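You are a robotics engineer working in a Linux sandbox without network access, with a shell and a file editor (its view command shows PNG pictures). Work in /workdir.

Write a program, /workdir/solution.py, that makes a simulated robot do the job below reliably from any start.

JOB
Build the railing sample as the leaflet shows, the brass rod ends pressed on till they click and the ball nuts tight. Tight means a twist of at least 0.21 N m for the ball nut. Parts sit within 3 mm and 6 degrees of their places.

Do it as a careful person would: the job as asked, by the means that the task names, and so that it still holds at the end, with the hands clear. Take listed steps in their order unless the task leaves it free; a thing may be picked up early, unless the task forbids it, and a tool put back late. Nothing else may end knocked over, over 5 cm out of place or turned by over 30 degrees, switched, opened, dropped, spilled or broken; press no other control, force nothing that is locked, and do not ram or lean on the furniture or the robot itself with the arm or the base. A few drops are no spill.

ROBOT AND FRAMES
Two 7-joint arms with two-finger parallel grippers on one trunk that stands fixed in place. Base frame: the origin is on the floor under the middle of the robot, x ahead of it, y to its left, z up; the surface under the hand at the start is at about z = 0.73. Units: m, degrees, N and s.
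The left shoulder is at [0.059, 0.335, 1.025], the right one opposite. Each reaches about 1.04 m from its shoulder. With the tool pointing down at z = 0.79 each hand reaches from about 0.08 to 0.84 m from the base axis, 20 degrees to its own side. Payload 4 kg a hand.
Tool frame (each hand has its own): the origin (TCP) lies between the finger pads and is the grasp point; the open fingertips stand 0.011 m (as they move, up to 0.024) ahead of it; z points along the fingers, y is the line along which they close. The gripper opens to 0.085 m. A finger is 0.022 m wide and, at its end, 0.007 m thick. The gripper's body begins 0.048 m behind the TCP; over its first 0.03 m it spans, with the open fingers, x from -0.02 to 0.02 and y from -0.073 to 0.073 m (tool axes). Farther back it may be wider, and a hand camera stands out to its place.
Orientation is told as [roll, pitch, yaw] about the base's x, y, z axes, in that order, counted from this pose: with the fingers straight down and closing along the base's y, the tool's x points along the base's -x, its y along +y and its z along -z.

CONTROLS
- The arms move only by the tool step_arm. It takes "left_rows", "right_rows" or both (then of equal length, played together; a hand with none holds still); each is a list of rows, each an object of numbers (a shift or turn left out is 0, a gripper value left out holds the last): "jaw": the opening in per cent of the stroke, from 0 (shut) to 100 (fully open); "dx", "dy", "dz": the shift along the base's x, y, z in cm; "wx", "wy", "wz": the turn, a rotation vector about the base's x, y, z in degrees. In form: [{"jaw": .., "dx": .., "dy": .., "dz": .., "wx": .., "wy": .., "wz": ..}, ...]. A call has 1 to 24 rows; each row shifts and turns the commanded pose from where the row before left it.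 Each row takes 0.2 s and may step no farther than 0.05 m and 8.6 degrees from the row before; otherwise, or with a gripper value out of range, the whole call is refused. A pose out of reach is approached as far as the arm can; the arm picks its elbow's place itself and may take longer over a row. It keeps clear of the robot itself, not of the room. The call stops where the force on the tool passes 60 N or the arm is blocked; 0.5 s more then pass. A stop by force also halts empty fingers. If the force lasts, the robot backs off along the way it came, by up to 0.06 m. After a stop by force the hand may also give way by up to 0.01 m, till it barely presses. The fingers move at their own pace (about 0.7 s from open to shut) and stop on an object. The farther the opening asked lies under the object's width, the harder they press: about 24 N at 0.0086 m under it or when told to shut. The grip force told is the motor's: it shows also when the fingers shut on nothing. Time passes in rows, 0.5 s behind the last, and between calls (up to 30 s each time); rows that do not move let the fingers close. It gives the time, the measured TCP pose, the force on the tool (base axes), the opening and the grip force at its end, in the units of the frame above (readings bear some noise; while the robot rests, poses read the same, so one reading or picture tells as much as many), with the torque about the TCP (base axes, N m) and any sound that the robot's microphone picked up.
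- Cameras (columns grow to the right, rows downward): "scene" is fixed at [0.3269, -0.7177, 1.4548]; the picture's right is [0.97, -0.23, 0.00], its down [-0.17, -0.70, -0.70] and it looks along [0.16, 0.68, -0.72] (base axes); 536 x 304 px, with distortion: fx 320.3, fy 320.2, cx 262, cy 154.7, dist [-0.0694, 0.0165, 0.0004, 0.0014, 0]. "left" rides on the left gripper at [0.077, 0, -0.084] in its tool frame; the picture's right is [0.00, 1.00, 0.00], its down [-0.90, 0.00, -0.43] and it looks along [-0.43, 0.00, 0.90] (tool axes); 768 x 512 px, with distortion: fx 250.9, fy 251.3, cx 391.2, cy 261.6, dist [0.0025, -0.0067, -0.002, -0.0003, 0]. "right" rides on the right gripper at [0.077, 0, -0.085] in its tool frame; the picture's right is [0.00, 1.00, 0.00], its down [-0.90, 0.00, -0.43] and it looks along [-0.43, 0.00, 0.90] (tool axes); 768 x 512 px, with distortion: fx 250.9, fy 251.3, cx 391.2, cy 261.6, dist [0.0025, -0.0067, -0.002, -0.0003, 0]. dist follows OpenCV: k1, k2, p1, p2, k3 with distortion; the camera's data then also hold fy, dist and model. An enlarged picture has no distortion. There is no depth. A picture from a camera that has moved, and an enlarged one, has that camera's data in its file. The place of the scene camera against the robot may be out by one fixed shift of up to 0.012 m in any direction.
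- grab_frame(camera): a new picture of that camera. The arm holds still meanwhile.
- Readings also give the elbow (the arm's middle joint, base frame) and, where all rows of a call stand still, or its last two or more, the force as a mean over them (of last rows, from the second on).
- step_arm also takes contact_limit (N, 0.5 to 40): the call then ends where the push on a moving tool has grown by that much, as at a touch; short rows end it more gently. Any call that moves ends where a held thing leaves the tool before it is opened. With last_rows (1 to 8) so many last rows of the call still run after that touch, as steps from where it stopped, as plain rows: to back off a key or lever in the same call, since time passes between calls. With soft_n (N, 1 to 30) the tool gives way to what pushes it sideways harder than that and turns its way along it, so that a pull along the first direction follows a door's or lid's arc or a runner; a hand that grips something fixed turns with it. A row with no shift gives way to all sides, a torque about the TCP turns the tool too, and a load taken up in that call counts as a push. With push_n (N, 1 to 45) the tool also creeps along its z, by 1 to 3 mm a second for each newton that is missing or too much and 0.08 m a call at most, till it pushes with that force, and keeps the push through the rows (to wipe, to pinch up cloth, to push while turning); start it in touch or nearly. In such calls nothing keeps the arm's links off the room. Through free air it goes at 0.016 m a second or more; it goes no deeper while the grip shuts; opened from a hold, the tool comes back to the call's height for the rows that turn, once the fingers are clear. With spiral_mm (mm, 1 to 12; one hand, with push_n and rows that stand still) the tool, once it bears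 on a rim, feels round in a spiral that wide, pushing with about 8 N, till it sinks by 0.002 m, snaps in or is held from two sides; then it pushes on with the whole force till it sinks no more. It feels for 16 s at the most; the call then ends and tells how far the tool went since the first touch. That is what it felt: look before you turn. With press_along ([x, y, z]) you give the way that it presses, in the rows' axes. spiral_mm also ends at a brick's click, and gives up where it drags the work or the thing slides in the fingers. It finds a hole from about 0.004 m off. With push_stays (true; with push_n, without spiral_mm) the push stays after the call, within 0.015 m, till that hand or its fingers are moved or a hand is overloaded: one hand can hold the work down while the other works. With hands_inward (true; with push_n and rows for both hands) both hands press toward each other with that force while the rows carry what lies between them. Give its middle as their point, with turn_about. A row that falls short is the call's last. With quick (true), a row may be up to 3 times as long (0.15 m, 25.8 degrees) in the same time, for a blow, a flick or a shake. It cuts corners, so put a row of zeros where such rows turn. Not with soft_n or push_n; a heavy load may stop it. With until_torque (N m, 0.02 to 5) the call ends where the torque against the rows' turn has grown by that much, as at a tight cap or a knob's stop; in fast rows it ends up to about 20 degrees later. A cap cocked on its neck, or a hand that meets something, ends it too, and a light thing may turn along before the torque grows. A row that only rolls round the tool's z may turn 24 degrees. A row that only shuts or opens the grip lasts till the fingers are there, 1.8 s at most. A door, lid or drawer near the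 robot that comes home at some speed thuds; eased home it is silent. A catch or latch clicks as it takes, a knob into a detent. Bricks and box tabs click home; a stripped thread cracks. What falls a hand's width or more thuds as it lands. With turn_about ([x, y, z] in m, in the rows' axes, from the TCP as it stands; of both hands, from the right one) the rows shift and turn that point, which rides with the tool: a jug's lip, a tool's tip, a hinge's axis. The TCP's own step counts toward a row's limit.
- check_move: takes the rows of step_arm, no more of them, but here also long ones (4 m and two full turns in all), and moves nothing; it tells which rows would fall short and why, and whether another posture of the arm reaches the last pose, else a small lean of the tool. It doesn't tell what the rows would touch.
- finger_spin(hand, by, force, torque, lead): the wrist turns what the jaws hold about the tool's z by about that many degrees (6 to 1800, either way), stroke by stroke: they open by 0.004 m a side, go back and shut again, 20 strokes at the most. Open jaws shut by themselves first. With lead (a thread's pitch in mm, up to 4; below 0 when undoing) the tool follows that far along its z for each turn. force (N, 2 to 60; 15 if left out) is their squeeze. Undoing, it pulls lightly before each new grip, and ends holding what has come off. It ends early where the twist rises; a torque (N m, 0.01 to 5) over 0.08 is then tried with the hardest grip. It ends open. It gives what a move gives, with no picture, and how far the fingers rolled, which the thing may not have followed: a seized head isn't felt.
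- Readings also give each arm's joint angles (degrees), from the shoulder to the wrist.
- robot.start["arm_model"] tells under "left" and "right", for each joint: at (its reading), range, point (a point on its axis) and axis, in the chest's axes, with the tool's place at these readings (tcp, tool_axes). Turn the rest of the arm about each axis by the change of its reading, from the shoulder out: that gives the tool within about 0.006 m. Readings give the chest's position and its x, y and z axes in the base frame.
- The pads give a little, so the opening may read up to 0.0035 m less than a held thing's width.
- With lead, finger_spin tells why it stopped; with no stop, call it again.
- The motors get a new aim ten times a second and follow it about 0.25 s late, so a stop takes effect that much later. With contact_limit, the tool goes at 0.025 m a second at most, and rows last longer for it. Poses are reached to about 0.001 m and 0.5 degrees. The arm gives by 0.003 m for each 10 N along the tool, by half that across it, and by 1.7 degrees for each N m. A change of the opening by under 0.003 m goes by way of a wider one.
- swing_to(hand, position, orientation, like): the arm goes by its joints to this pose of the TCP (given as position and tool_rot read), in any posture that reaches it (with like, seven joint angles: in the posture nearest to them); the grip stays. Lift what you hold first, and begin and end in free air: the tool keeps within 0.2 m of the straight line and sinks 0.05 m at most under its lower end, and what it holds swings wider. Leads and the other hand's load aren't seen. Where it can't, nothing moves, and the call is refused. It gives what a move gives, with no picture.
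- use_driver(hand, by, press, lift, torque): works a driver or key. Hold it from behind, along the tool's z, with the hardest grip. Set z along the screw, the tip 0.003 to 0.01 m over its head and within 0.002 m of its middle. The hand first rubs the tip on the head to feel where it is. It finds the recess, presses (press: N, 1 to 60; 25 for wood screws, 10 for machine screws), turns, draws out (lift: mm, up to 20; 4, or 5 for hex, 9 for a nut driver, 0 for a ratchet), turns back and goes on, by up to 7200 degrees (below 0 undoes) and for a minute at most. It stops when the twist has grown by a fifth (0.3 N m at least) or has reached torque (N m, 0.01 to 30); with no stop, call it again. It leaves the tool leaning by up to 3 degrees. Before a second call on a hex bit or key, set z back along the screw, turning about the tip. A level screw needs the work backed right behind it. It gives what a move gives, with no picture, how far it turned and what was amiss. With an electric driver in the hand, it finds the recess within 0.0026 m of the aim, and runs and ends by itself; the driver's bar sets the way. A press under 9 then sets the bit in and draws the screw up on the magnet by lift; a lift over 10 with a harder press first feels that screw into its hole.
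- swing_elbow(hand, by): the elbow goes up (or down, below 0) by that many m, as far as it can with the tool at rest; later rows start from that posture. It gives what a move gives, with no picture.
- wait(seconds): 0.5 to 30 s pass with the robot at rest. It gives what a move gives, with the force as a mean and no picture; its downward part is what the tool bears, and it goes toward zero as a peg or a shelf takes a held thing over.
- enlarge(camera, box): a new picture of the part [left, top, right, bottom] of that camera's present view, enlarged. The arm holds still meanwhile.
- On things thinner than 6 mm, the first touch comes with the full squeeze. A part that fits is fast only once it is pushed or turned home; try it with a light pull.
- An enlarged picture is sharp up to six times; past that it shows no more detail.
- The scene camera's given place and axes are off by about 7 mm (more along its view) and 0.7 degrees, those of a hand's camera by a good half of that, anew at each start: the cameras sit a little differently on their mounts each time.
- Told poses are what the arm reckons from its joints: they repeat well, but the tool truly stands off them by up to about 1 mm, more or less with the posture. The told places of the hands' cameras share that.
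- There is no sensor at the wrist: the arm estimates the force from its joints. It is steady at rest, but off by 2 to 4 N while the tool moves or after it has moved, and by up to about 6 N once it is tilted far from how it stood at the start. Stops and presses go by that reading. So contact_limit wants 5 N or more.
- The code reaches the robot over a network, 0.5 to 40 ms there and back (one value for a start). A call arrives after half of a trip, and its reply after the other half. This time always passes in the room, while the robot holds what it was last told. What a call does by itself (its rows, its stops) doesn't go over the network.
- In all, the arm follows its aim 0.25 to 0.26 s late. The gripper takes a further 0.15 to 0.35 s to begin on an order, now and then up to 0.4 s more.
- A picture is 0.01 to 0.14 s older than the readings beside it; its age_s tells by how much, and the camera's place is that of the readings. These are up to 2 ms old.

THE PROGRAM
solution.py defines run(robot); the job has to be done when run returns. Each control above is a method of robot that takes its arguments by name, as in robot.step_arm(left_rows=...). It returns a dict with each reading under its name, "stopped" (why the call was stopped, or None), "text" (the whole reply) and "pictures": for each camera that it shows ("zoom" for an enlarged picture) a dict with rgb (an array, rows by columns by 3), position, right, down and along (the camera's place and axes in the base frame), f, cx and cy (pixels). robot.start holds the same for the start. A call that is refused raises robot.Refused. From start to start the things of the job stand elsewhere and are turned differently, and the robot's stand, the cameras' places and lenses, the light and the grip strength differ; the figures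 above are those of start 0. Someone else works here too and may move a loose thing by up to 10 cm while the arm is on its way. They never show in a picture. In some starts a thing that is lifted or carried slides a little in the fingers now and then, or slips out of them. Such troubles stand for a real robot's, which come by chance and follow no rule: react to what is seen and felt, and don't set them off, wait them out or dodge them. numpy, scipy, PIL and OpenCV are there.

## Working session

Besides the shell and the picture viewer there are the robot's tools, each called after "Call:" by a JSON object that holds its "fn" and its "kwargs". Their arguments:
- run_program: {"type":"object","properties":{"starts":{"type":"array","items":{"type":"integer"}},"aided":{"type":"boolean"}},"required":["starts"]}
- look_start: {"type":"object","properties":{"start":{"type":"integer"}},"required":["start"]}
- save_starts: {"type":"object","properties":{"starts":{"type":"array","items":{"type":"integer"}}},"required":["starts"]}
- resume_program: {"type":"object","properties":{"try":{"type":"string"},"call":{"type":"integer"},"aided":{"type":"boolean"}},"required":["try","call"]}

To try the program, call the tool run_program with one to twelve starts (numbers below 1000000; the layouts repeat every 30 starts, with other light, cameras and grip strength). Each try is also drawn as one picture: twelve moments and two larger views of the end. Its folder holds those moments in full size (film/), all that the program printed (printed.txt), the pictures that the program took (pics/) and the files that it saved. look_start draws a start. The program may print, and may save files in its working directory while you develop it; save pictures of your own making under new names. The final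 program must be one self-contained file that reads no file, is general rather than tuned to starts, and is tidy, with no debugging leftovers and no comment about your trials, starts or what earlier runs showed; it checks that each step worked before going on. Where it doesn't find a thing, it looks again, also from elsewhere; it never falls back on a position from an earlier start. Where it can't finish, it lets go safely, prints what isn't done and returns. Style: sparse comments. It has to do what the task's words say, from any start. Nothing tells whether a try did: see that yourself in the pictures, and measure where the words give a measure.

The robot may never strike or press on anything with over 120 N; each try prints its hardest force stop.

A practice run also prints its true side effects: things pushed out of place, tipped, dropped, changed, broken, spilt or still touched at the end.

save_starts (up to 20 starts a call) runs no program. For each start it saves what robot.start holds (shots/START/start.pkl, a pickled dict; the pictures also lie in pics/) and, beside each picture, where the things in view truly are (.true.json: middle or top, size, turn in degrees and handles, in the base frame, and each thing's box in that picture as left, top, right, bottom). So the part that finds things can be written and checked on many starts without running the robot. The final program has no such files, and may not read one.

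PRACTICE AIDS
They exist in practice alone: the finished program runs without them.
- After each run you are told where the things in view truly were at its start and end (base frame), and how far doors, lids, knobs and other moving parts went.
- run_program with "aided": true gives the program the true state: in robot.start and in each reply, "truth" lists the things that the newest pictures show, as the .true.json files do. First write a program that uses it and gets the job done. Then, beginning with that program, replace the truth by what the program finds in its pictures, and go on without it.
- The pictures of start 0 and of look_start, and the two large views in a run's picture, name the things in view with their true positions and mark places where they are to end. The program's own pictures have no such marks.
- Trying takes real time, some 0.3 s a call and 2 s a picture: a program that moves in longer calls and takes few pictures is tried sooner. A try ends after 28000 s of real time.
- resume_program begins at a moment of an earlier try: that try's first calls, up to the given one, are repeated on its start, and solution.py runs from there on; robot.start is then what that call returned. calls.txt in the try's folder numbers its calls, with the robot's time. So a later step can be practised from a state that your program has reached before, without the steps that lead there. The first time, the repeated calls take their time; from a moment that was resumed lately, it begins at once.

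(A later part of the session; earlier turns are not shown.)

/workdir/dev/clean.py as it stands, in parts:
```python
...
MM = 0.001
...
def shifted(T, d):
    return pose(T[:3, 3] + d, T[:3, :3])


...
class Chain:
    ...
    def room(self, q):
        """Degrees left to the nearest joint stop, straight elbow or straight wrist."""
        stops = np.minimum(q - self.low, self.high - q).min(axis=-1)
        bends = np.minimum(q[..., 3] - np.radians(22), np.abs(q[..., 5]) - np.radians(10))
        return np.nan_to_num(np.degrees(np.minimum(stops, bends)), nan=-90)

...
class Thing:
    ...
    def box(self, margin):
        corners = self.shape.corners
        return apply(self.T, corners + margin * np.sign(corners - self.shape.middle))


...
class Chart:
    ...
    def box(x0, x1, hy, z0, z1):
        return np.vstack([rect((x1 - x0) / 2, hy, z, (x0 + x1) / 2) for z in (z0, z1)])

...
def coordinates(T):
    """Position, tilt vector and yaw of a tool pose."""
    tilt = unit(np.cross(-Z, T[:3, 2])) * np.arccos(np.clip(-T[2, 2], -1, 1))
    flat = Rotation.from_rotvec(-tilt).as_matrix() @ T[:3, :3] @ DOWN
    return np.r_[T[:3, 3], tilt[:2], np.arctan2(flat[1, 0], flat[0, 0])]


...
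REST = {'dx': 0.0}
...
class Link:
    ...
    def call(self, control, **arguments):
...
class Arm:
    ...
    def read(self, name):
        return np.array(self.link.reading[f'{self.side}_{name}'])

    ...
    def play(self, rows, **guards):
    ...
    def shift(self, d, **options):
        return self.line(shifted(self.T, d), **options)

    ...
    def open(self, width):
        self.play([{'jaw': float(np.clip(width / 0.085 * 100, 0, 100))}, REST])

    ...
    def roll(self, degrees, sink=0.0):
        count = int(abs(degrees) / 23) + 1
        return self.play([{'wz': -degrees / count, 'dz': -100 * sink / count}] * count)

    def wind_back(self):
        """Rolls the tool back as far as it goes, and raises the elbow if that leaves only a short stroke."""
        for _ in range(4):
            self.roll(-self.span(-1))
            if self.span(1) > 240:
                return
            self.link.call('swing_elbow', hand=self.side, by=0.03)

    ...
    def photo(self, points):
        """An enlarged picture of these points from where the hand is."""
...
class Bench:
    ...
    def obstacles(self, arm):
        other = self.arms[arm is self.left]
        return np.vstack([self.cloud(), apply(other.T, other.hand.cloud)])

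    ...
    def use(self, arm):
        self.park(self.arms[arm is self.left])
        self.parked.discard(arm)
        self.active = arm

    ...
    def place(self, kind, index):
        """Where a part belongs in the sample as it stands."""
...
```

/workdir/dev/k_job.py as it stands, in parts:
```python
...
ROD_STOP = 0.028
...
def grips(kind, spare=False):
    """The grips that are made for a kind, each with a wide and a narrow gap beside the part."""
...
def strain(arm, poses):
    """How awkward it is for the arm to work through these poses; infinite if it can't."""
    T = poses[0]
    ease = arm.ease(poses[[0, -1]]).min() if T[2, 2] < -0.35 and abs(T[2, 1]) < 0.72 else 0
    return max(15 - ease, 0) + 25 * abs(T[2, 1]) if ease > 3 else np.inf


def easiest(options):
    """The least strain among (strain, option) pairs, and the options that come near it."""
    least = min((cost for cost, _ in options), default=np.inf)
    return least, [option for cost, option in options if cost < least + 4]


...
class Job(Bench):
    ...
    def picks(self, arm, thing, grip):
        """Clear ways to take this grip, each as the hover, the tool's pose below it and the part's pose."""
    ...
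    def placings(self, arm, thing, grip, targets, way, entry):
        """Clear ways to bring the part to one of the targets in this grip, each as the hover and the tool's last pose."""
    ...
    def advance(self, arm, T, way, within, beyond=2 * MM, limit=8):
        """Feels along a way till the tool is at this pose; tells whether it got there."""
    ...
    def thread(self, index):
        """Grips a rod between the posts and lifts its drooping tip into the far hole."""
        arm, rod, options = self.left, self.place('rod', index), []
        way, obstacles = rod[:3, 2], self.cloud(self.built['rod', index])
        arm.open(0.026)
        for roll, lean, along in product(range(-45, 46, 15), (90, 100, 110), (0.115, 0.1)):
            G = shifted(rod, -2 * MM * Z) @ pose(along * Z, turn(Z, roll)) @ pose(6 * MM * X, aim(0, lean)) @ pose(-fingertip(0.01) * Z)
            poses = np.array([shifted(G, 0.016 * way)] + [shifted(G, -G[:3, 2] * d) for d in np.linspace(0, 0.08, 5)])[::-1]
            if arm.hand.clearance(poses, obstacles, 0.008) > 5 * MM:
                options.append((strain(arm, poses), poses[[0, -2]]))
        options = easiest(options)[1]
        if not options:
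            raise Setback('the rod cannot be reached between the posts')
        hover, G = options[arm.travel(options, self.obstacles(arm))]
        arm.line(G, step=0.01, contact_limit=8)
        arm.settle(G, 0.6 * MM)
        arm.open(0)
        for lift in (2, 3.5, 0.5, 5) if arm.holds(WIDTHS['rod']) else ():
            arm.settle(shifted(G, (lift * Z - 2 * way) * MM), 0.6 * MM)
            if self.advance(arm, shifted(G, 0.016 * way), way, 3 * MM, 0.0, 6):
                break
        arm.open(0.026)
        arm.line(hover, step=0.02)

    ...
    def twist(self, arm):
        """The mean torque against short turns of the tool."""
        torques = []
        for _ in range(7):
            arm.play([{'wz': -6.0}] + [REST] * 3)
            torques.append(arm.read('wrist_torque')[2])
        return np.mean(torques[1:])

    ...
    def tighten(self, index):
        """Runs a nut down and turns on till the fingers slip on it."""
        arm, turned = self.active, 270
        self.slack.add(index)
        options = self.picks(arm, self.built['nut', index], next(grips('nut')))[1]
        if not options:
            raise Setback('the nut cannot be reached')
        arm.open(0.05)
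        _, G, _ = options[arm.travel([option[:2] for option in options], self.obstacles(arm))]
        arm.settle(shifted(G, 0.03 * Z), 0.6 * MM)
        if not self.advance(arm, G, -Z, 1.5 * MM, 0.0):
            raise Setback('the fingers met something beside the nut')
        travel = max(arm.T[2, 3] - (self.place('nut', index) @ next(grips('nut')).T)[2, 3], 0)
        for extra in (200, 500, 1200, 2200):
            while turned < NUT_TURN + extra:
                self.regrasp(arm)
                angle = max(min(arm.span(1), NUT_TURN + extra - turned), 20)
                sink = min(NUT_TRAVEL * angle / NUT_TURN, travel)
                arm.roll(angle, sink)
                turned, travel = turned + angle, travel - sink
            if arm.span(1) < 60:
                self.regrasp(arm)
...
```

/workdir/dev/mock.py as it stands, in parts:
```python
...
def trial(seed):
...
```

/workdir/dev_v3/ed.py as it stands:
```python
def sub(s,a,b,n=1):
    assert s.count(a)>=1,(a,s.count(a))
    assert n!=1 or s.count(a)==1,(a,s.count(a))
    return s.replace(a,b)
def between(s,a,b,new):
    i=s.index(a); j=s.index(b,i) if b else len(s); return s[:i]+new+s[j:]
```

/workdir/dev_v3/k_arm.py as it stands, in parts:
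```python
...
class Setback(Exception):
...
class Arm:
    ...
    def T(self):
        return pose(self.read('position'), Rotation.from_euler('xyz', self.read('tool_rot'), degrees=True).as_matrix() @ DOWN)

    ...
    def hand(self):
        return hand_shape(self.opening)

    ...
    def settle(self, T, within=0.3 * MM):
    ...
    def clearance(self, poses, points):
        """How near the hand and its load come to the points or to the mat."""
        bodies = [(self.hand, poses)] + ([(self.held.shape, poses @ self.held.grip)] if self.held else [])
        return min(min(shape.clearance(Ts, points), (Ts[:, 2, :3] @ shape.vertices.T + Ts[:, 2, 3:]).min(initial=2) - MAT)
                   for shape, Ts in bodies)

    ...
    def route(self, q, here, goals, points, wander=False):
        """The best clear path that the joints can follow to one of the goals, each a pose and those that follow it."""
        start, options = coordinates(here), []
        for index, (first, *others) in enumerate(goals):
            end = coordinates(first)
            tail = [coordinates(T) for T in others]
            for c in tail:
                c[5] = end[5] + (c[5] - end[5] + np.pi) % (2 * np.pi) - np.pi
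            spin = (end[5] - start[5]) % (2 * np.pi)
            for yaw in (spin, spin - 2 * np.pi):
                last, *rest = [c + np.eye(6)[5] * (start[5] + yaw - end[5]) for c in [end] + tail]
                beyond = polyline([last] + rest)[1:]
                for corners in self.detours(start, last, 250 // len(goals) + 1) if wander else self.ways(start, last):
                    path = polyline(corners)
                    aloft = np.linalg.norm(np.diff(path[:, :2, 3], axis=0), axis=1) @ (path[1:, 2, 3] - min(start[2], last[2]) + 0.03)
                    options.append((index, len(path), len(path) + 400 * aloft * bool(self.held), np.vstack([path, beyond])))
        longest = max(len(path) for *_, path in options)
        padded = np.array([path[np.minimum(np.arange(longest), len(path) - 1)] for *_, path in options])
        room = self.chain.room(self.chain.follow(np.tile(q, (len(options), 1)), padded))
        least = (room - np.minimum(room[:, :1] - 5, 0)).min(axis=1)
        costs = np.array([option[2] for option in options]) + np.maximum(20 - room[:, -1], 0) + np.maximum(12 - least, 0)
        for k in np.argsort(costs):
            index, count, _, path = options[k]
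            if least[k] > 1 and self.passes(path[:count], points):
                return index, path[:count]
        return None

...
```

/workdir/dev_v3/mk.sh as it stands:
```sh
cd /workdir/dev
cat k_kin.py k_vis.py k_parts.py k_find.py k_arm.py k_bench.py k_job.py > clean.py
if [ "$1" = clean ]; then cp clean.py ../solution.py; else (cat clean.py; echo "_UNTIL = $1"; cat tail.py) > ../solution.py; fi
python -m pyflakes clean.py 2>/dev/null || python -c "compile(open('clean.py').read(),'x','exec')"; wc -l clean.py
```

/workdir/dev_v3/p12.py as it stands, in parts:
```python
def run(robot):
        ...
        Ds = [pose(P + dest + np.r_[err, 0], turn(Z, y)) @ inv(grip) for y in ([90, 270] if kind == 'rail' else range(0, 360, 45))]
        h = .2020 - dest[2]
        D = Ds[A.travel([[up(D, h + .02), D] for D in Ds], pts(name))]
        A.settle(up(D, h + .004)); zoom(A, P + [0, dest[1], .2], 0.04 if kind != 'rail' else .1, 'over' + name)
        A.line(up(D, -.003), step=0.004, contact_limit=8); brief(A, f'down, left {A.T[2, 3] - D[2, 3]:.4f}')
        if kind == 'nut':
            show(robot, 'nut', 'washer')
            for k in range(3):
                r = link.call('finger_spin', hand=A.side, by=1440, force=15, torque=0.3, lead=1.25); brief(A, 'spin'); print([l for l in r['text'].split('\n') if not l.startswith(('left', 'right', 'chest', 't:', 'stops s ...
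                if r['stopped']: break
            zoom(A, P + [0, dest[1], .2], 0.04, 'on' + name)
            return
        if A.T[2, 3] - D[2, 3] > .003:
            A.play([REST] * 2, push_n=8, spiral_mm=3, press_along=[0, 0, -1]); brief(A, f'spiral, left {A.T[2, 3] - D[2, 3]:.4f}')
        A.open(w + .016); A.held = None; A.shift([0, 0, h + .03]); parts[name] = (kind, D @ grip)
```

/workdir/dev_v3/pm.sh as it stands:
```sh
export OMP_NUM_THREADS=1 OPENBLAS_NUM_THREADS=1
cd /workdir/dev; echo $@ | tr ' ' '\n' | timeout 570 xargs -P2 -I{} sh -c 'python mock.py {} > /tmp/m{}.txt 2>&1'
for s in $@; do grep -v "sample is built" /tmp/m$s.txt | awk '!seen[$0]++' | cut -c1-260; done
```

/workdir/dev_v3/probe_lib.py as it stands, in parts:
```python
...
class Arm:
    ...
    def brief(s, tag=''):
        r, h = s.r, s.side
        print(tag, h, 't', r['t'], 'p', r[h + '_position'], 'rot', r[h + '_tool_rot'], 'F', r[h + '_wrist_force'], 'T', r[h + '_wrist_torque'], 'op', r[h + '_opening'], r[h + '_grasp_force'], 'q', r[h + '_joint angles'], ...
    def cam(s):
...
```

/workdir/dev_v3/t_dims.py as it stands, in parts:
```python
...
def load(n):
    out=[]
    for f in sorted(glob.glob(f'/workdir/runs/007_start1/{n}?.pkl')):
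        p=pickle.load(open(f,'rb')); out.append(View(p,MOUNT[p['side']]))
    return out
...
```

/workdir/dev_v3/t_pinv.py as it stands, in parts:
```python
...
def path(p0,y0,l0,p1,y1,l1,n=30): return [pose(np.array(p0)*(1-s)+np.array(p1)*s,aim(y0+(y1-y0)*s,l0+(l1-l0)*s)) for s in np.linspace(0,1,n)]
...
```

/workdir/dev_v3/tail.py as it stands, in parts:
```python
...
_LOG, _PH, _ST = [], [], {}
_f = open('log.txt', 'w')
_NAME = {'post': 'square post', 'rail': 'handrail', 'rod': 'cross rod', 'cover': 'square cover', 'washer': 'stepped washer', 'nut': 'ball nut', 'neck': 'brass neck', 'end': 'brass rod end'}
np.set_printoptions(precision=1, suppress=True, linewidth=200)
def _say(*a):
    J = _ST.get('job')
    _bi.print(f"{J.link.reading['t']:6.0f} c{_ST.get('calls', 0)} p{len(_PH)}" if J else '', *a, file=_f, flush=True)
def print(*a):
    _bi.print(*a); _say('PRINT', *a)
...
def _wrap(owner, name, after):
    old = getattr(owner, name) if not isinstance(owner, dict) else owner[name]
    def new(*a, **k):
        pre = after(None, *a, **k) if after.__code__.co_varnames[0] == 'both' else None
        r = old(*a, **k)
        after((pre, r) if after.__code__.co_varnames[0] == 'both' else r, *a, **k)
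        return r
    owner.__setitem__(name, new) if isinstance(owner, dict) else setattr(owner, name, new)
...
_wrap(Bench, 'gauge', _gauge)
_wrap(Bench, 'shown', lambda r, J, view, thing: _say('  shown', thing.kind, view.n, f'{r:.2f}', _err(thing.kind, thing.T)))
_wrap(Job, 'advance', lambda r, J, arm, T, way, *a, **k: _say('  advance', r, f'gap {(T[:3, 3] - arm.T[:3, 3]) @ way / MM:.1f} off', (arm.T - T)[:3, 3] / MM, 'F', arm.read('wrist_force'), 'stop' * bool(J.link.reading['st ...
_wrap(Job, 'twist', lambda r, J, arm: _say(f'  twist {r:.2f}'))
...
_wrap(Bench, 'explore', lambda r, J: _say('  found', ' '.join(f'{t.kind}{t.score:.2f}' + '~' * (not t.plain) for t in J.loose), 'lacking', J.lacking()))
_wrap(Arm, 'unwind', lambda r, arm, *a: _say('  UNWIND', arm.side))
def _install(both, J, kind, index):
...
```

```bash
cd /workdir/dev; sed -n 40,122p k_kin.py; sed -n 25,58p k_vis.py
```

```text
def shifted(T, d):
    return pose(T[:3, 3] + d, T[:3, :3])


def apply(T, points):
    return np.asarray(points) @ T[:3, :3].T + T[:3, 3]


inv = np.linalg.inv


class Chain:
    """Kinematics of one arm, for batches of postures (radians)."""

    def __init__(self, start, side):
        model = start['arm_model'][side]
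        chest = pose(start['chest position'], np.array(start['chest axes']).T)
        self.at = np.radians(model['at'])
        self.low, self.high = np.radians(model['range']).T
        self.points = apply(chest, model['point'])
        self.axes = unit(np.array(model['axis']) @ chest[:3, :3].T)
        self.tool = chest @ pose(model['tcp'], Rotation.from_matrix(np.array(model['tool_axes']).T).as_matrix())
        self.cross = np.array([np.cross(np.eye(3), a) for a in self.axes])
        T, points, axes = self.forward(np.zeros((1, 7)))
        self.sense = np.sign(axes[0].sum(axis=1))
        self.upright = T[0, :3, :3]
        self.shoulder = points[0, 1]
        self.upper, self.fore, self.hand = np.diff(np.r_[points[0, 1::2, 2], T[0, 2, 3]])
        self.outward = np.sign(self.shoulder[1])

    def forward(self, q):
        """Tool poses, joint points and joint axes."""
        n = len(q)
        R, t = np.tile(np.eye(3), (n, 1, 1)), np.zeros((n, 3))
        points, axes = np.empty((n, 7, 3)), np.empty((n, 7, 3))
        sin, cos = np.sin(q - self.at), np.cos(q - self.at)
        for j, K in enumerate(self.cross):
            points[:, j], axes[:, j] = R @ self.points[j] + t, R @ self.axes[j]
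            R = R @ (np.eye(3) + sin[:, j, None, None] * K + (1 - cos[:, j, None, None]) * (K @ K))
            t = points[:, j] - R @ self.points[j]
        T = np.tile(np.eye(4), (n, 1, 1))
        T[:, :3, :3], T[:, :3, 3] = R @ self.tool[:3, :3], R @ self.tool[:3, 3] + t
        return T, points, axes

    def follow(self, q, paths):
        """Postures [path, step, joint] along tool paths, moving the joints as little as can be."""
        postures = []
        for goal in paths.swapaxes(0, 1):
            for _ in range(2):
                T, points, axes = self.forward(q)
                J = np.concatenate([np.cross(axes, T[:, None, :3, 3] - points), axes], axis=2)
                error = np.c_[goal[:, :3, 3] - T[:, :3, 3], np.cross(T[:, :3, :3], goal[:, :3, :3], axis=1).sum(axis=2) / 2]
                q = q + (J @ np.linalg.solve(J.swapaxes(1, 2) @ J + 1e-5 * np.eye(6), error[..., None]))[..., 0]
            postures.append(q)
        return np.stack(postures, axis=1)

    def room(self, q):
        """Degrees left to the nearest joint stop, straight elbow or straight wrist."""
        stops = np.minimum(q - self.low, self.high - q).min(axis=-1)
        bends = np.minimum(q[..., 3] - np.radians(22), np.abs(q[..., 5]) - np.radians(10))
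        return np.nan_to_num(np.degrees(np.minimum(stops, bends)), nan=-90)

    def inverse(self, T, swivel, flip):
        """Postures [pose, option, joint] for elbow swivels and wrist flips; NaN where out of reach."""
        line = T[:, :3, 3] - self.hand * T[:, :3, 2] - self.shoulder
        far = np.linalg.norm(line, axis=1, keepdims=True)
        n = line / far
        out = unit(np.cross(Z, n))
        up = np.cross(n, out)
        along = (self.upper ** 2 - self.fore ** 2 + far ** 2) / (2 * far)
        across = np.sqrt(np.where(along < self.upper, self.upper ** 2 - along ** 2, np.nan))
        swivel = swivel[:, None] * self.outward
        elbow = (along * n)[:, None] + across[:, None] * (np.cos(swivel) * up[:, None] + np.sin(swivel) * out[:, None])
        angles, R = [], np.eye(3)
        for link, sign in ((elbow, 1), (line[:, None] - elbow, 1), (T[:, None, :3, 2], flip)):
            v = np.einsum('...ji,...j->...i', R, unit(link))
            a, b = np.arctan2(sign * v[..., 1], sign * v[..., 0]), sign * np.arccos(np.clip(v[..., 2], -1, 1))
            ca, sa, cb, sb = np.cos(a), np.sin(a), np.cos(b), np.sin(b)
            R = R @ np.stack([ca * cb, -sa, ca * sb, sa * cb, ca, sa * sb, -sb, 0 * a, cb], -1).reshape(a.shape + (3, 3))
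            angles += [a, b]
        rest = R.swapaxes(-1, -2) @ T[:, None, :3, :3] @ self.upright.T
        return np.stack(angles + [np.arctan2(rest[..., 1, 0], rest[..., 0, 0])], -1) * self.sense
def hidden(planes, eye, points):
    """Which points the convex body hides from the eye."""
    a = planes[:, :3] @ eye + planes[:, 3]
    b = points @ planes[:, :3].T + planes[:, 3]
    t = a / np.where(a == b, 1e-12, a - b)
    enter = np.where((a > 0) & (b <= 0), t, 0).max(axis=1)
    leave = np.where((a <= 0) & (b > 0), t, 1).min(axis=1)
    return ~((a > 0) & (b > 0)).any(axis=1) & (0 < enter) & (enter < leave)


class Shape:
    """A part in mm: convex bodies seen by their outline, convex blocks seen by their edges, and marks."""

    def __init__(self, bodies=(), blocks=(), marks=()):
        self.bodies = [np.asarray(b) * MM for b in bodies]
        self.marks = np.vstack([np.empty((0, 2, 3)), *blocks, *marks]) * MM
        solids = self.bodies + [b.reshape(-1, 3) * MM for b in blocks]
        hulls = [ConvexHull(solid[::3] if len(solid) > 90 else solid) for solid in solids]
        self.planes = [np.unique(hull.equations.round(7), axis=0) + [0, 0, 0, 0.15 * MM] for hull in hulls]
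        self.solids, self.vertices = solids, np.vstack(solids)
        self.low, self.high = self.vertices.min(axis=0), self.vertices.max(axis=0)
        self.middle, self.radius = (self.low + self.high) / 2, np.linalg.norm(self.high - self.low) / 2
        self.corners = np.array(np.meshgrid(*zip(self.low, self.high))).reshape(3, -1).T

    @cached_property
    def cloud(self):
        """Points on the surface, some 5 mm apart."""
        points = []
        for solid, planes in zip(self.solids, self.planes):
            spans = zip(solid.min(axis=0), solid.max(axis=0))
            grid = np.array(np.meshgrid(*[np.linspace(a, b, min(3 + 2 * int((b - a) / 0.011), 45)) for a, b in spans])).reshape(3, -1).T
            depth = (grid @ planes[:, :3].T + planes[:, 3]).max(axis=1)
            points.append(grid[(depth < 1.5 * MM) & (depth > -3 * MM)])
        return np.vstack(points)
```

```bash
cd /workdir/dev; cat > /tmp/dbg.py <<'EOF'
import sys,os; os.environ['THREAD']='1'; sys.argv=['x']
__name__='x'
exec(open('/workdir/dev/mock.py').read())
_f=Arm.follow
def follow(self,path):
    q=np.radians(self.read('joint angles')); qs=self.chain.follow(q[None],path[None])[0]; room=self.chain.room(qs)
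    if room.min()<6: print([f.name for f in traceback.extract_stack()[-4:-1]], np.degrees(q).round(), room.round(), coordinates(path[0]).round(2), coordinates(path[-1]).round(2))
    return _f(self,path)
Arm.follow=follow
trial(4)
EOF
OMP_NUM_THREADS=1 python /tmp/dbg.py 2>&1 | cut -c1-420
```

```text
['drive', 'thread', 'travel'] [  3.  40.  18. 100. -40.  54. -50.] [44. 47. 49. 50. 45. 40. 35. 29. 32. 34. 34. 41. 49. 49. 42. 33. 25. 18. 12.  7.  2.  2.] [ 0.53  0.3   0.82 -0.35 -0.   -1.57] [ 0.48  0.14  0.89 -0.36 -0.5  -1.67]
['push_rod', 'push_rod', 'travel'] [  14.   21.   -3.  133. -125.   12.   21.] [ 2.  3.  5.  7.  9. 12. 12. 12. 13. 14. 15. 16. 17. 18. 19. 21. 21. 22. 23. 23. 30. 36. 41. 46. 44.] [ 0.48  0.14  0.89 -0.36 -0.5  -1.67] [ 0.53  0.27  0.82 -0.35 -0.   -1.57]
the sample is built
4 [0.528 0.11 ] t 1030 calls 483 pics 105 cpu 50 ['cover cost 12', 'restage cover [ 0.25 -0.41 -0.02] t-1.0>0.3']
```

```bash
cd /workdir/dev; cat > /tmp/e3.py <<'EOF'
import sys; sys.path.insert(0,'/workdir/dev')
from ed import *
s=open('k_job.py').read()
s=sub(s,"""            if arm.hand.clearance(poses, obstacles, 0.008) > 5 * MM:
                options.append((strain(arm, poses), poses[[0, -2]]))
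        options = easiest(options)[1]
""","""            if arm.hand.clearance(poses, obstacles, 0.008) > 5 * MM and strain(arm, poses) < np.inf:
                options.append(poses[[0, -2]])
""")
s=sub(s,"product(range(-45, 46, 15), (90, 100, 110), (0.115, 0.1)):","product(range(-40, 41, 10), (80, 95, 110), (0.115, 0.1)):")
s=sub(s,"""        arm, turned = self.active, 270
        self.slack.add(index)
        options = self.picks(arm, self.built['nut', index], next(grips('nut')))[1]
        if not options:
            raise Setback('the nut cannot be reached')
        arm.open(0.05)
        _, G, _ = options[arm.travel([option[:2] for option in options], self.obstacles(arm))]
        arm.settle(shifted(G, 0.03 * Z), 0.6 * MM)
        if not self.advance(arm, G, -Z, 1.5 * MM, 0.0):
            raise Setback('the fingers met something beside the nut')
        travel = max(arm.T[2, 3] - (self.place('nut', index) @ next(grips('nut')).T)[2, 3], 0)
""","""        nut, grip = self.built['nut', index], next(grips('nut'))
        self.slack.add(index)
        for arm in sorted(self.arms, key=lambda arm: arm is not self.active):
            if options := self.placings(arm, nut, grip, [nut.T], -Z, 0.006)[1]:
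                break
        else:
            raise Setback('the nut cannot be reached')
        self.use(arm)
        arm.open(0.05)
        hover, G = options[arm.travel(options, self.obstacles(arm))]
        arm.settle(hover, 0.6 * MM)
        if not self.advance(arm, G, -Z, 1.5 * MM, 0.0):
            raise Setback('the fingers met something beside the nut')
        turned, travel = 270, max(nut.T[2, 3] - self.place('nut', index)[2, 3], 0)
""")
open('k_job.py','w').write(s)
s=open('k_arm.py').read()
s=sub(s,"np.minimum(room[:, :1] - 5, 0)","np.minimum(room[:, :1] - 2.5, 0)")
open('k_arm.py','w').write(s)
EOF
python /tmp/e3.py; sh mk.sh None; THREAD=1 sh pm.sh 2 3 4 9 10 11 12 13; python - <<'EOF'
import json,glob
for k in range(10):
    f=glob.glob(f'/workdir/shots/{k}/pics/*scene*.true.json')+glob.glob(f'/workdir/shots/{k}/*scene*.true.json')
    t=json.load(open(f[0]))['things']
    print(k,[u['centre'][:2] for u in t if u['name']=='handrail'],end='; ')
EOF
```

```text
1859 clean.py
   elbow right
2 [ 0.578 -0.04 ] t 1034 calls 486 pics 102 cpu 49 ['restage nut [ 0.21 -0.34 -0.01] t0.2>1.0']
3 [ 0.578 -0.09 ] t 1019 calls 476 pics 100 cpu 65 ['restage cover [ 0.16  0.04 -0.01] t1.0>1.0']
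4 [0.528 0.11 ] t 1027 calls 480 pics 105 cpu 52 ['cover cost 12', 'restage cover [ 0.25 -0.41 -0.02] t-1.0>0.3']
9 [0.478 0.11 ] t 1034 calls 477 pics 102 cpu 68 ['neck cost 14', 'restage nut [-0.13 -0.47 -0.01] t0.2>1.0']
10 [0.578 0.11 ] t 1008 calls 474 pics 104 cpu 55 ['restage nut [ 0.01 -0.17  0.01] t1.0>1.0']
11 [ 0.428 -0.09 ] t 950 calls 448 pics 99 cpu 50 ['nut cost 10']
12 [ 0.528 -0.04 ] t 1063 calls 483 pics 107 cpu 70 ['end cost 13', 'restage end [ 0.11 -0.57 -0.01] t0.0>0.0', 'end cost 9']
13 [0.578 0.11 ] t 1040 calls 479 pics 102 cpu 70 ['restage nut [-0.02 -0.42  0.01] t1.0>1.0']
0 [[0.288, 0.01]]; 1 [[0.357, 0.047]]; 2 [[0.438, 0.01]]; 3 [[0.295, 0.245]]; 4 [[0.301, 0.043]]; 5 [[0.409, 0.149]]; 6 [[0.468, 0.004]]; 7 [[0.629, 0.063]]; 8 [[0.288, 0.06]]; 9 [[0.388, -0.09]]; 
```

```bash
cd /workdir/dev; cat > faults.py <<'EOF'
# ---- development: injected faults ----
_PLANS = {(0.288, 0.01): {('rod', 0): 'short', ('rod', 1): 0.12, ('rod', 2): 0.165, ('nut', 0): 'elbow'},
          (0.295, 0.245): {('cover', 0): 'perch', ('end', 0): 'hang', ('nut', 0): 'stud', ('nut', 1): 'twist'},
          (0.288, 0.06): {('rod', 0): 'carry', ('neck', 0): 'carry', ('rail', 0): 'carry', ('nut', 0): 'carry'},
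          (0.388, -0.09): {('rod', 1): 0.05, ('rod', 2): 'late', ('end', 1): 'late', ('washer', 0): 'late', ('neck', 1): 'late'},
          (0.468, 0.004): {('rod', 2): 'short', ('rail', 0): 'late', ('cover', 1): 'late'}}
def _fault(*names):
    f = _ST.get('plan', {}).get(_ST.get('key'))
    if f is not None and (f in names or float in names and isinstance(f, float)):
        del _ST['plan'][_ST['key']]; _say('FAULT', _ST['key'], f); return f
def _drop(arm):
    arm.play([{'jaw': min((arm.held.width + 0.012) / 0.085 * 100, 100)}, REST, REST])
def _before(owner, name, hook):
    old = getattr(owner, name)
    def new(*a, **k):
        r = hook(*a, **k)
        return old(*a, **k) if r is None else r
    setattr(owner, name, new)
def _setkey(J, kind, index):
    _ST['key'] = kind, index
    if 'plan' not in _ST:
        rail = [u['centre'] for u in J.link.robot.start.get('truth', []) if u['name'] == 'handrail']
        _ST['plan'] = next((dict(p) for xy, p in _PLANS.items() if rail and np.abs(np.subtract(rail[0][:2], xy)).max() < 0.004), {})
_before(Job, 'install', _setkey)
_follow0 = Arm.follow
def _follow(arm, path):
    if arm.held and _fault('carry'):
        _follow0(arm, path[:len(path) // 2 + 1]); _drop(arm)
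    r = _follow0(arm, path)
    if arm.held and _fault('late'): _drop(arm)
    return r
Arm.follow = _follow
def _enter(J, arm, D, way):
    f = _fault('short', 'perch', 'stud', float)
    if f == 'short': return J.advance(arm, shifted(D, -0.006 * way), way, 6 * MM, 0.0)
    if f == 'perch': arm.shift([0.0015, 0.001, -0.003])
    if isinstance(f, float): J.advance(arm, shifted(D, -way * (f - ROD_STOP)), way, 6 * MM, 0.0)
    if f: _drop(arm)
_before(Job, 'enter', _enter)
def _hang(r, J, arm, target, way, distance):
    if distance < 0.02 and abs(way[1]) > 0.9 and _fault('hang'):
        arm.shift(way * 0.0095, step=0.002, contact_limit=7); _drop(arm)
_wrap(Job, 'aim_at', _hang)
def _regrasp(J, arm):
    _ST['n'] = _ST.get('n', 0) + 1 if _ST['plan'].get(_ST['key']) in ('twist', 'elbow') else 0
    if _ST['n'] == 4:
        if _fault('twist'): raise Setback('injected')
        if _fault('elbow'):
            arm.open(0.05); T = arm.T; _say('  before', arm.read('joint angles'), arm.read('elbow') / MM)
            r = J.link.call('swing_elbow', hand=arm.side, by=0.03); _say('  after', arm.read('joint angles'), arm.read('elbow') / MM, (arm.T - T)[:3, 3] / MM, r['text'][:200])
_before(Job, 'regrasp', _regrasp)
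def _nuts(): return [(u['yaw'], u['centre'][2]) for u in _ST.get('truth', []) if u['name'] == 'ball nut' and u['centre'][2] > 0.9]
def _twist(J, arm):
    torques = []
    for _ in range(7):
        arm.play([{'wz': -6.0}] + [REST] * 3)
        torques.append(arm.read('wrist_torque')[2])
    _say('  twist', np.round(torques, 2).tolist(), 'grip', arm.read('grasp_force'), 'F', arm.read('wrist_force'), _nuts())
    if arm.read('opening') > 0.04:
        arm.roll(-100); arm.photo(J.built[_ST['key']].box(0.02)); _say('  nuts', _nuts())
        r = J.link.call('finger_spin', hand=arm.side, by=80, force=60, torque=1.0)
        arm.open(0.05); arm.photo(J.built[_ST['key']].box(0.02)); _say('  spin', r['text'][:160].replace('\n', ' | '), _nuts())
    return np.mean(torques[1:])
Job.twist = _twist
EOF
cat > mk.sh <<'EOF'
cd /workdir/dev
cat k_kin.py k_vis.py k_parts.py k_find.py k_arm.py k_bench.py k_job.py > clean.py
if [ "$1" = clean ]; then cp clean.py ../solution.py; else (cat clean.py; echo "_UNTIL = $1"; cat tail.py; [ -n "$2" ] && cat faults.py) > ../solution.py; fi
python -m pyflakes clean.py 2>/dev/null || python -c "compile(open('clean.py').read(),'x','exec')"; wc -l clean.py
EOF
python - <<'EOF'
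import sys; sys.path.insert(0,'/workdir/dev')
from ed import *
s=open('/workdir/dev/tail.py').read()
s=sub(s,"_wrap(Arm, 'unwind'","_wrap(Job, 'push_rod', lambda r, J, index, out=0: _say(f'  push_rod from {out / MM:.0f} to {r / MM:.1f}'))\n_wrap(Job, 'thread', lambda r, J, index: _say('  threaded'))\n_wrap(Job, 'trace', lambda r, J, kind, index: _say('  traced', (kind, index) in J.built, kind in J.missed))\n_wrap(Arm, 'unwind'")
s=sub(s,"_wrap(Bench, 'shown', lambda r, J, view, thing: _say(","_wrap(Bench, 'shown', lambda r, J, view, thing: (r > 0.2 or thing in J.things) and _say(")
open('/workdir/dev/tail.py','w').write(s)
EOF
sh mk.sh None faults; cd ..; python -c "
exec(open('solution.py').read()); print('ok')"; rm -f log.txt
```

```text
1859 clean.py
ok
```

Call:
{"fn": "run_program", "kwargs": {"starts": [30,33,38,39,6,32], "aided": true}}

```text
start 30: the program ran to its end; ended at 848 s after 434 calls; force stops 0; side effects: none; picture: runs/026_start30/film.png
truly, at the start (base frame, m): square post middle [0.348, -0.026, 0.843], turned 15.0 degrees; square cover middle [0.532, 0.13, 0.749], turned -117.0 degrees; brass neck middle [0.284, -0.382, 0.749], turned -96.0 degrees; stepped washer middle [0.383, -0.19, 0.754], turned -90.0 degrees; square post middle [0.533, 0.025, 0.843], turned 174.0 degrees; square cover middle [0.553, 0.383, 0.749], turned 132.0 degrees; brass neck middle [0.225, -0.073, 0.749], turned -98.0 degrees; stepped washer middle [0.383, -0.26, 0.754], turned -90.0 degrees; handrail middle [0.288, 0.01, 0.752], turned -90.0 degrees; cross rod middle [0.307, 0.298, 0.759], turned 0.0 degrees; cross rod middle [0.367, 0.298, 0.759], turned 0.0 degrees; cross rod middle [0.427, 0.298, 0.759], turned 0.0 degrees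; ball nut middle [0.585, -0.138, 0.763], turned 171.0 degrees; ball nut middle [0.462, -0.31, 0.763], turned -136.0 degrees; brass rod end middle [0.288, -0.224, 0.752], turned 14.0 degrees; brass rod end middle [0.608, -0.3, 0.752], turned -60.0 degrees
truly, at the end (base frame, m): square post middle [0.429, 0.069, 0.855], turned -90.0 degrees; square cover middle [0.429, -0.092, 0.761], turned 0.0 degrees; brass neck middle [0.284, -0.382, 0.749], turned -96.0 degrees; stepped washer middle [0.383, -0.19, 0.754], turned -90.0 degrees; square post middle [0.428, -0.091, 0.855], turned 90.0 degrees; square cover middle [0.429, 0.069, 0.761], turned 90.0 degrees; brass neck middle [0.225, -0.073, 0.749], turned -98.0 degrees; stepped washer middle [0.383, -0.26, 0.754], turned -90.0 degrees; handrail middle [0.288, 0.01, 0.752], turned -90.0 degrees; cross rod middle [0.43, 0.181, 0.786], turned -32.0 degrees; cross rod middle [0.429, -0.01, 0.808], turned 0.0 degrees; cross rod middle [0.428, -0.014, 0.841], turned 0.0 degrees; ball nut middle [0.585, -0.138, 0.763], turned 171.0 degrees; ball nut middle [0.462, -0.31, 0.763], turned -136.0 degrees; brass rod end middle [0.288, -0.224, 0.752], turned 14.0 degrees; brass rod end middle [0.608, -0.3, 0.752], turned -60.0 degrees
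cover 2: the fingers missed the cover
cover 2: the cover is not where it seemed to be
rod 2: the rod slipped out
rod 3: the rod slipped out
rod 3: there is no way to grip the rod
rod 3: the rod does not lie as it seemed to
rod 3: there is no way to grip the rod
rod 3: the rod does not lie as it seemed to
rod 3: there is no way to grip the rod
rod 3: there is no way to grip the rod
rod 3: the fingers missed the rod
rod 3: there is no way to grip the rod
rod 3: the fingers missed the rod
rod 3: there is no way to grip the rod
rod 3: the rod does not lie as it seemed to
rod 3 could not be fitted
not done: rod 3, end 1, end 2, end 3, neck 1, neck 2, rail 1, washer 1, washer 2, nut 1, nut 2

start 33: the program ran to its end; ended at 1354 s after 704 calls; force stops 0; side effects: none; picture: runs/026_start33/film.png
truly, at the start (base frame, m): square post middle [0.501, -0.524, 0.747], turned 180.0 degrees; square cover middle [0.573, 0.174, 0.749], turned -38.0 degrees; brass neck middle [0.624, -0.181, 0.749], turned -106.0 degrees; stepped washer middle [0.433, -0.14, 0.754], turned -90.0 degrees; square post middle [0.343, -0.239, 0.843], turned -150.0 degrees; square cover middle [0.617, 0.328, 0.749], turned 178.0 degrees; brass neck middle [0.581, -0.284, 0.749], turned 87.0 degrees; stepped washer middle [0.433, -0.21, 0.754], turned -90.0 degrees; handrail middle [0.295, 0.245, 0.752], turned 93.0 degrees; cross rod middle [0.357, 0.348, 0.759], turned 0.0 degrees; cross rod middle [0.417, 0.348, 0.759], turned 0.0 degrees; cross rod middle [0.477, 0.348, 0.759], turned 0.0 degrees; ball nut middle [0.573, -0.066, 0.763], turned 102.0 degrees; ball nut middle [0.352, -0.36, 0.763], turned 12.0 degrees; brass rod end middle [0.545, -0.22, 0.752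], turned -173.0 degrees; brass rod end middle [0.431, -0.356, 0.752], turned -174.0 degrees
truly, at the end (base frame, m): square post middle [0.478, -0.021, 0.855], turned -91.0 degrees; square cover middle [0.478, -0.021, 0.761], turned 90.0 degrees; brass neck middle [0.477, -0.021, 0.911], turned -127.0 degrees; stepped washer middle [0.477, 0.14, 0.942], turned -139.0 degrees; square post middle [0.478, 0.139, 0.855], turned -90.0 degrees; square cover middle [0.478, 0.139, 0.761], turned -1.0 degrees; brass neck middle [0.478, 0.14, 0.911], turned 96.0 degrees; stepped washer middle [0.478, -0.021, 0.942], turned -132.0 degrees; handrail middle [0.479, 0.06, 0.928], turned 90.0 degrees; cross rod middle [0.478, 0.057, 0.808], turned 0.0 degrees; cross rod middle [0.478, 0.057, 0.841], turned 0.0 degrees; cross rod middle [0.478, 0.057, 0.874], turned -1.0 degrees; ball nut middle [0.478, 0.139, 0.968], turned 81.0 degrees; ball nut middle [0.478, -0.021, 0.968], turned 135.0 degrees; brass rod end middle [0.477, -0.047, 0.808], turned 180.0 degrees; brass rod end middle [0.478, -0.047, 0.841], turned 180.0 degrees
cover 1: the cover slipped out
end 1: the end slipped out
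neck 1: the fingers missed the neck
neck 2: the neck is not where it seemed to be
nut 1: the nut slipped out
nut 2: injected
the sample is built

start 38: the program ran to its end; ended at 906 s after 454 calls; force stops 0; side effects: none; picture: runs/026_start38/film.png
truly, at the start (base frame, m): square post middle [0.231, -0.201, 0.843], turned 60.0 degrees; square cover middle [0.525, 0.376, 0.749], turned -149.0 degrees; brass neck middle [0.537, 0.118, 0.749], turned 28.0 degrees; stepped washer middle [0.383, -0.14, 0.754], turned -90.0 degrees; square post middle [0.552, -0.055, 0.843], turned -137.0 degrees; square cover middle [0.515, 0.46, 0.749], turned 68.0 degrees; brass neck middle [0.279, -0.123, 0.749], turned 175.0 degrees; stepped washer middle [0.383, -0.21, 0.754], turned -90.0 degrees; handrail middle [0.288, 0.06, 0.752], turned -90.0 degrees; cross rod middle [0.307, 0.347, 0.759], turned 0.0 degrees; cross rod middle [0.367, 0.347, 0.759], turned 0.0 degrees; cross rod middle [0.427, 0.347, 0.759], turned 0.0 degrees; ball nut middle [0.515, -0.317, 0.763], turned -16.0 degrees; ball nut middle [0.225, -0.279, 0.763], turned 75.0 degrees; brass rod end middle [0.355, 0.118, 0.752], turned 79.0 degrees; brass rod end middle [0.238, -0.138, 0.752], turned 68.0 degrees
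truly, at the end (base frame, m): square post middle [0.428, 0.14, 0.855], turned 90.0 degrees; square cover middle [0.429, -0.019, 0.761], turned -90.0 degrees; brass neck middle [0.537, 0.118, 0.749], turned 28.0 degrees; stepped washer middle [0.383, -0.14, 0.754], turned -90.0 degrees; square post middle [0.428, -0.02, 0.855], turned -90.0 degrees; square cover middle [0.428, 0.139, 0.761], turned 180.0 degrees; brass neck middle [0.279, -0.123, 0.749], turned 175.0 degrees; stepped washer middle [0.383, -0.21, 0.754], turned -90.0 degrees; handrail middle [0.288, 0.06, 0.752], turned -90.0 degrees; cross rod middle [0.517, 0.316, 0.749], turned 141.0 degrees; cross rod middle [0.428, 0.057, 0.808], turned 0.0 degrees; cross rod middle [0.428, 0.057, 0.841], turned 0.0 degrees; ball nut middle [0.515, -0.317, 0.763], turned -16.0 degrees; ball nut middle [0.225, -0.279, 0.763], turned 75.0 degrees; brass rod end middle [0.355, 0.118, 0.752], turned 79.0 degrees; brass rod end middle [0.238, -0.138, 0.752], turned 68.0 degrees
rod 1: the rod slipped out
rod 3: the fingers met something beside the rod
rod 3: the fingers missed the rod
rod 3: the fingers missed the rod
rod 3: the fingers missed the rod
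rod 3: the fingers missed the rod
rod 3: the fingers missed the rod
rod 3: the rod is not where it seemed to be
rod 3: the rod is not where it seemed to be
rod 3: there is no way to grip the rod
rod 3: there is no way to grip the rod
rod 3: there is no way to grip the rod
rod 3: there is no way to grip the rod
rod 3 could not be fitted
not done: rod 3, end 1, end 2, end 3, neck 1, neck 2, rail 1, washer 1, washer 2, nut 1, nut 2

start 39: the program ran to its end; ended at 1797 s after 999 calls; force stops 0; side effects: none; picture: runs/026_start39/film.png
truly, at the start (base frame, m): square post middle [0.432, -0.47, 0.843], turned 179.0 degrees; square cover middle [0.725, 0.224, 0.746], turned -68.0 degrees; brass neck middle [0.683, -0.409, 0.749], turned -52.0 degrees; stepped washer middle [0.483, -0.29, 0.754], turned -90.0 degrees; square post middle [0.642, -0.205, 0.843], turned -69.0 degrees; square cover middle [0.661, -0.083, 0.749], turned 82.0 degrees; brass neck middle [0.454, -0.236, 0.749], turned 35.0 degrees; stepped washer middle [0.483, -0.36, 0.754], turned -90.0 degrees; handrail middle [0.388, -0.09, 0.752], turned -90.0 degrees; cross rod middle [0.407, 0.197, 0.759], turned 0.0 degrees; cross rod middle [0.467, 0.197, 0.759], turned 0.0 degrees; cross rod middle [0.527, 0.197, 0.759], turned 0.0 degrees; ball nut middle [0.375, -0.452, 0.763], turned -94.0 degrees; ball nut middle [0.555, -0.395, 0.763], turned 13.0 degrees; brass rod end middle [0.439, -0.079, 0.752], turned 74.0 degrees; brass rod end middle [0.334, -0.395, 0.752], turned 58.0 degrees
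truly, at the end (base frame, m): square post middle [0.509, 0.045, 0.855], turned -85.0 degrees; square cover middle [0.523, -0.115, 0.761], turned 5.0 degrees; brass neck middle [0.683, -0.409, 0.749], turned -52.0 degrees; stepped washer middle [0.483, -0.29, 0.754], turned -90.0 degrees; square post middle [0.523, -0.114, 0.855], turned -85.0 degrees; square cover middle [0.509, 0.045, 0.761], turned 5.0 degrees; brass neck middle [0.454, -0.236, 0.749], turned 35.0 degrees; stepped washer middle [0.483, -0.36, 0.754], turned -90.0 degrees; handrail middle [0.388, -0.09, 0.752], turned -90.0 degrees; cross rod middle [0.515, -0.036, 0.808], turned 5.0 degrees; cross rod middle [0.515, -0.036, 0.841], turned 5.0 degrees; cross rod middle [0.626, 0.132, 0.749], turned 169.0 degrees; ball nut middle [0.375, -0.452, 0.763], turned -95.0 degrees; ball nut middle [0.555, -0.395, 0.763], turned 13.0 degrees; brass rod end middle [0.524, -0.14, 0.841], turned 5.0 degrees; brass rod end middle [0.524, -0.14, 0.808], turned -175.0 degrees
rod 2: the rod slipped out
rod 3: the rod slipped out
end 2: the end slipped out
end 3: the end slipped out
end 3: the end would not click
end 3: the end would not click
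end 3: the end would not click
end 3: the rod is not home
end 3: the rod is not home
end 3: the rod is not home
end 3: the end slipped out
end 3: the end slipped out
end 3: the rod is not home
end 3: the rod is not home
end 3: the end would not click
end 3 could not be fitted
not done: end 3, neck 1, neck 2, rail 1, washer 1, washer 2, nut 1, nut 2

start 6: the program ran to its end; ended at 1038 s after 397 calls; force stops 0; side effects: none; picture: runs/026_start6/film.png
truly, at the start (base frame, m): square post middle [0.47, -0.229, 0.843], turned -54.0 degrees; square cover middle [0.698, 0.166, 0.749], turned 177.0 degrees; brass neck middle [0.656, -0.216, 0.749], turned 164.0 degrees; stepped washer middle [0.533, -0.14, 0.754], turned -90.0 degrees; square post middle [0.698, -0.076, 0.843], turned 164.0 degrees; square cover middle [0.669, 0.318, 0.749], turned -42.0 degrees; brass neck middle [0.701, -0.33, 0.749], turned 11.0 degrees; stepped washer middle [0.533, -0.21, 0.754], turned -90.0 degrees; handrail middle [0.468, 0.004, 0.752], turned 90.0 degrees; cross rod middle [0.457, 0.347, 0.759], turned 0.0 degrees; cross rod middle [0.517, 0.347, 0.759], turned 0.0 degrees; cross rod middle [0.577, 0.347, 0.759], turned 0.0 degrees; ball nut middle [0.66, 0.026, 0.763], turned -5.0 degrees; ball nut middle [0.752, -0.266, 0.763], turned 22.0 degrees; brass rod end middle [0.376, -0.308, 0.752], turned 91.0 degrees; brass rod end middle [0.37, -0.108, 0.752], turned -161.0 degrees
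truly, at the end (base frame, m): square post middle [0.578, 0.139, 0.855], turned 90.0 degrees; square cover middle [0.578, 0.138, 0.761], turned 180.0 degrees; brass neck middle [0.656, -0.216, 0.749], turned 164.0 degrees; stepped washer middle [0.533, -0.14, 0.754], turned -90.0 degrees; square post middle [0.577, -0.021, 0.855], turned -91.0 degrees; square cover middle [0.582, -0.027, 0.907], turned 4.0 degrees; brass neck middle [0.701, -0.33, 0.749], turned 11.0 degrees; stepped washer middle [0.533, -0.21, 0.754], turned -90.0 degrees; handrail middle [0.468, 0.004, 0.752], turned 90.0 degrees; cross rod middle [0.457, 0.347, 0.759], turned 0.0 degrees; cross rod middle [0.517, 0.347, 0.759], turned 0.0 degrees; cross rod middle [0.577, 0.347, 0.759], turned 0.0 degrees; ball nut middle [0.66, 0.026, 0.763], turned -5.0 degrees; ball nut middle [0.752, -0.266, 0.763], turned 22.0 degrees; brass rod end middle [0.376, -0.308, 0.752], turned 91.0 degrees; brass rod end middle [0.37, -0.108, 0.752], turned -161.0 degrees
cover 2: the cover slipped out
cover 2: the cover is not where it seemed to be
cover 2: there is no way to grip the cover
cover 2: there is no way to grip the cover
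cover 2: the cover is not where it seemed to be
cover 2: the cover is not where it seemed to be
cover 2: the cover is not where it seemed to be
cover 2: the cover is not where it seemed to be
cover 2: there is no way to grip the cover
cover 2: the cover is not where it seemed to be
cover 2: the cover is not where it seemed to be
cover 2: there is no way to grip the cover
cover 2 could not be fitted
not done: cover 2, rod 1, rod 2, rod 3, end 1, end 2, end 3, neck 1, neck 2, rail 1, washer 1, washer 2, nut 1, nut 2

start 32: the program ran to its end; ended at 1286 s after 647 calls; force stops 0; side effects: none; picture: runs/026_start32/film.png
truly, at the start (base frame, m): square post middle [0.732, -0.093, 0.843], turned 46.0 degrees; square cover middle [0.711, 0.401, 0.749], turned -139.0 degrees; brass neck middle [0.693, 0.043, 0.749], turned 100.0 degrees; stepped washer middle [0.533, -0.19, 0.754], turned -90.0 degrees; square post middle [0.66, -0.257, 0.843], turned -117.0 degrees; square cover middle [0.698, 0.178, 0.749], turned -103.0 degrees; brass neck middle [0.392, -0.383, 0.749], turned 126.0 degrees; stepped washer middle [0.533, -0.26, 0.754], turned -90.0 degrees; handrail middle [0.438, 0.01, 0.752], turned -90.0 degrees; cross rod middle [0.457, 0.297, 0.759], turned 0.0 degrees; cross rod middle [0.517, 0.297, 0.759], turned 0.0 degrees; cross rod middle [0.577, 0.297, 0.759], turned 0.0 degrees; ball nut middle [0.722, -0.378, 0.763], turned -103.0 degrees; ball nut middle [0.524, -0.369, 0.763], turned -158.0 degrees; brass rod end middle [0.699, -0.042, 0.752], turned 50.0 degrees; brass rod end middle [0.59, -0.291, 0.752], turned -164.0 degrees
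truly, at the end (base frame, m): square post middle [0.577, -0.07, 0.855], turned 89.0 degrees; square cover middle [0.577, -0.07, 0.761], turned -180.0 degrees; brass neck middle [0.578, -0.07, 0.911], turned 65.0 degrees; stepped washer middle [0.578, -0.07, 0.942], turned -115.0 degrees; square post middle [0.578, 0.09, 0.855], turned -91.0 degrees; square cover middle [0.578, 0.09, 0.761], turned 180.0 degrees; brass neck middle [0.578, 0.09, 0.911], turned 80.0 degrees; stepped washer middle [0.578, 0.089, 0.942], turned -55.0 degrees; handrail middle [0.578, 0.011, 0.928], turned -90.0 degrees; cross rod middle [0.578, 0.008, 0.808], turned 0.0 degrees; cross rod middle [0.578, 0.007, 0.841], turned 0.0 degrees; cross rod middle [0.578, 0.007, 0.874], turned -1.0 degrees; ball nut middle [0.577, -0.07, 0.968], turned -45.0 degrees; ball nut middle [0.578, 0.09, 0.968], turned -151.0 degrees; brass rod end middle [0.578, -0.097, 0.841], turned 180.0 degrees; brass rod end middle [0.577, -0.096, 0.808], turned 180.0 degrees
rod 3: the rod does not lie as it seemed to
neck 1: the neck slipped out
the sample is built
```

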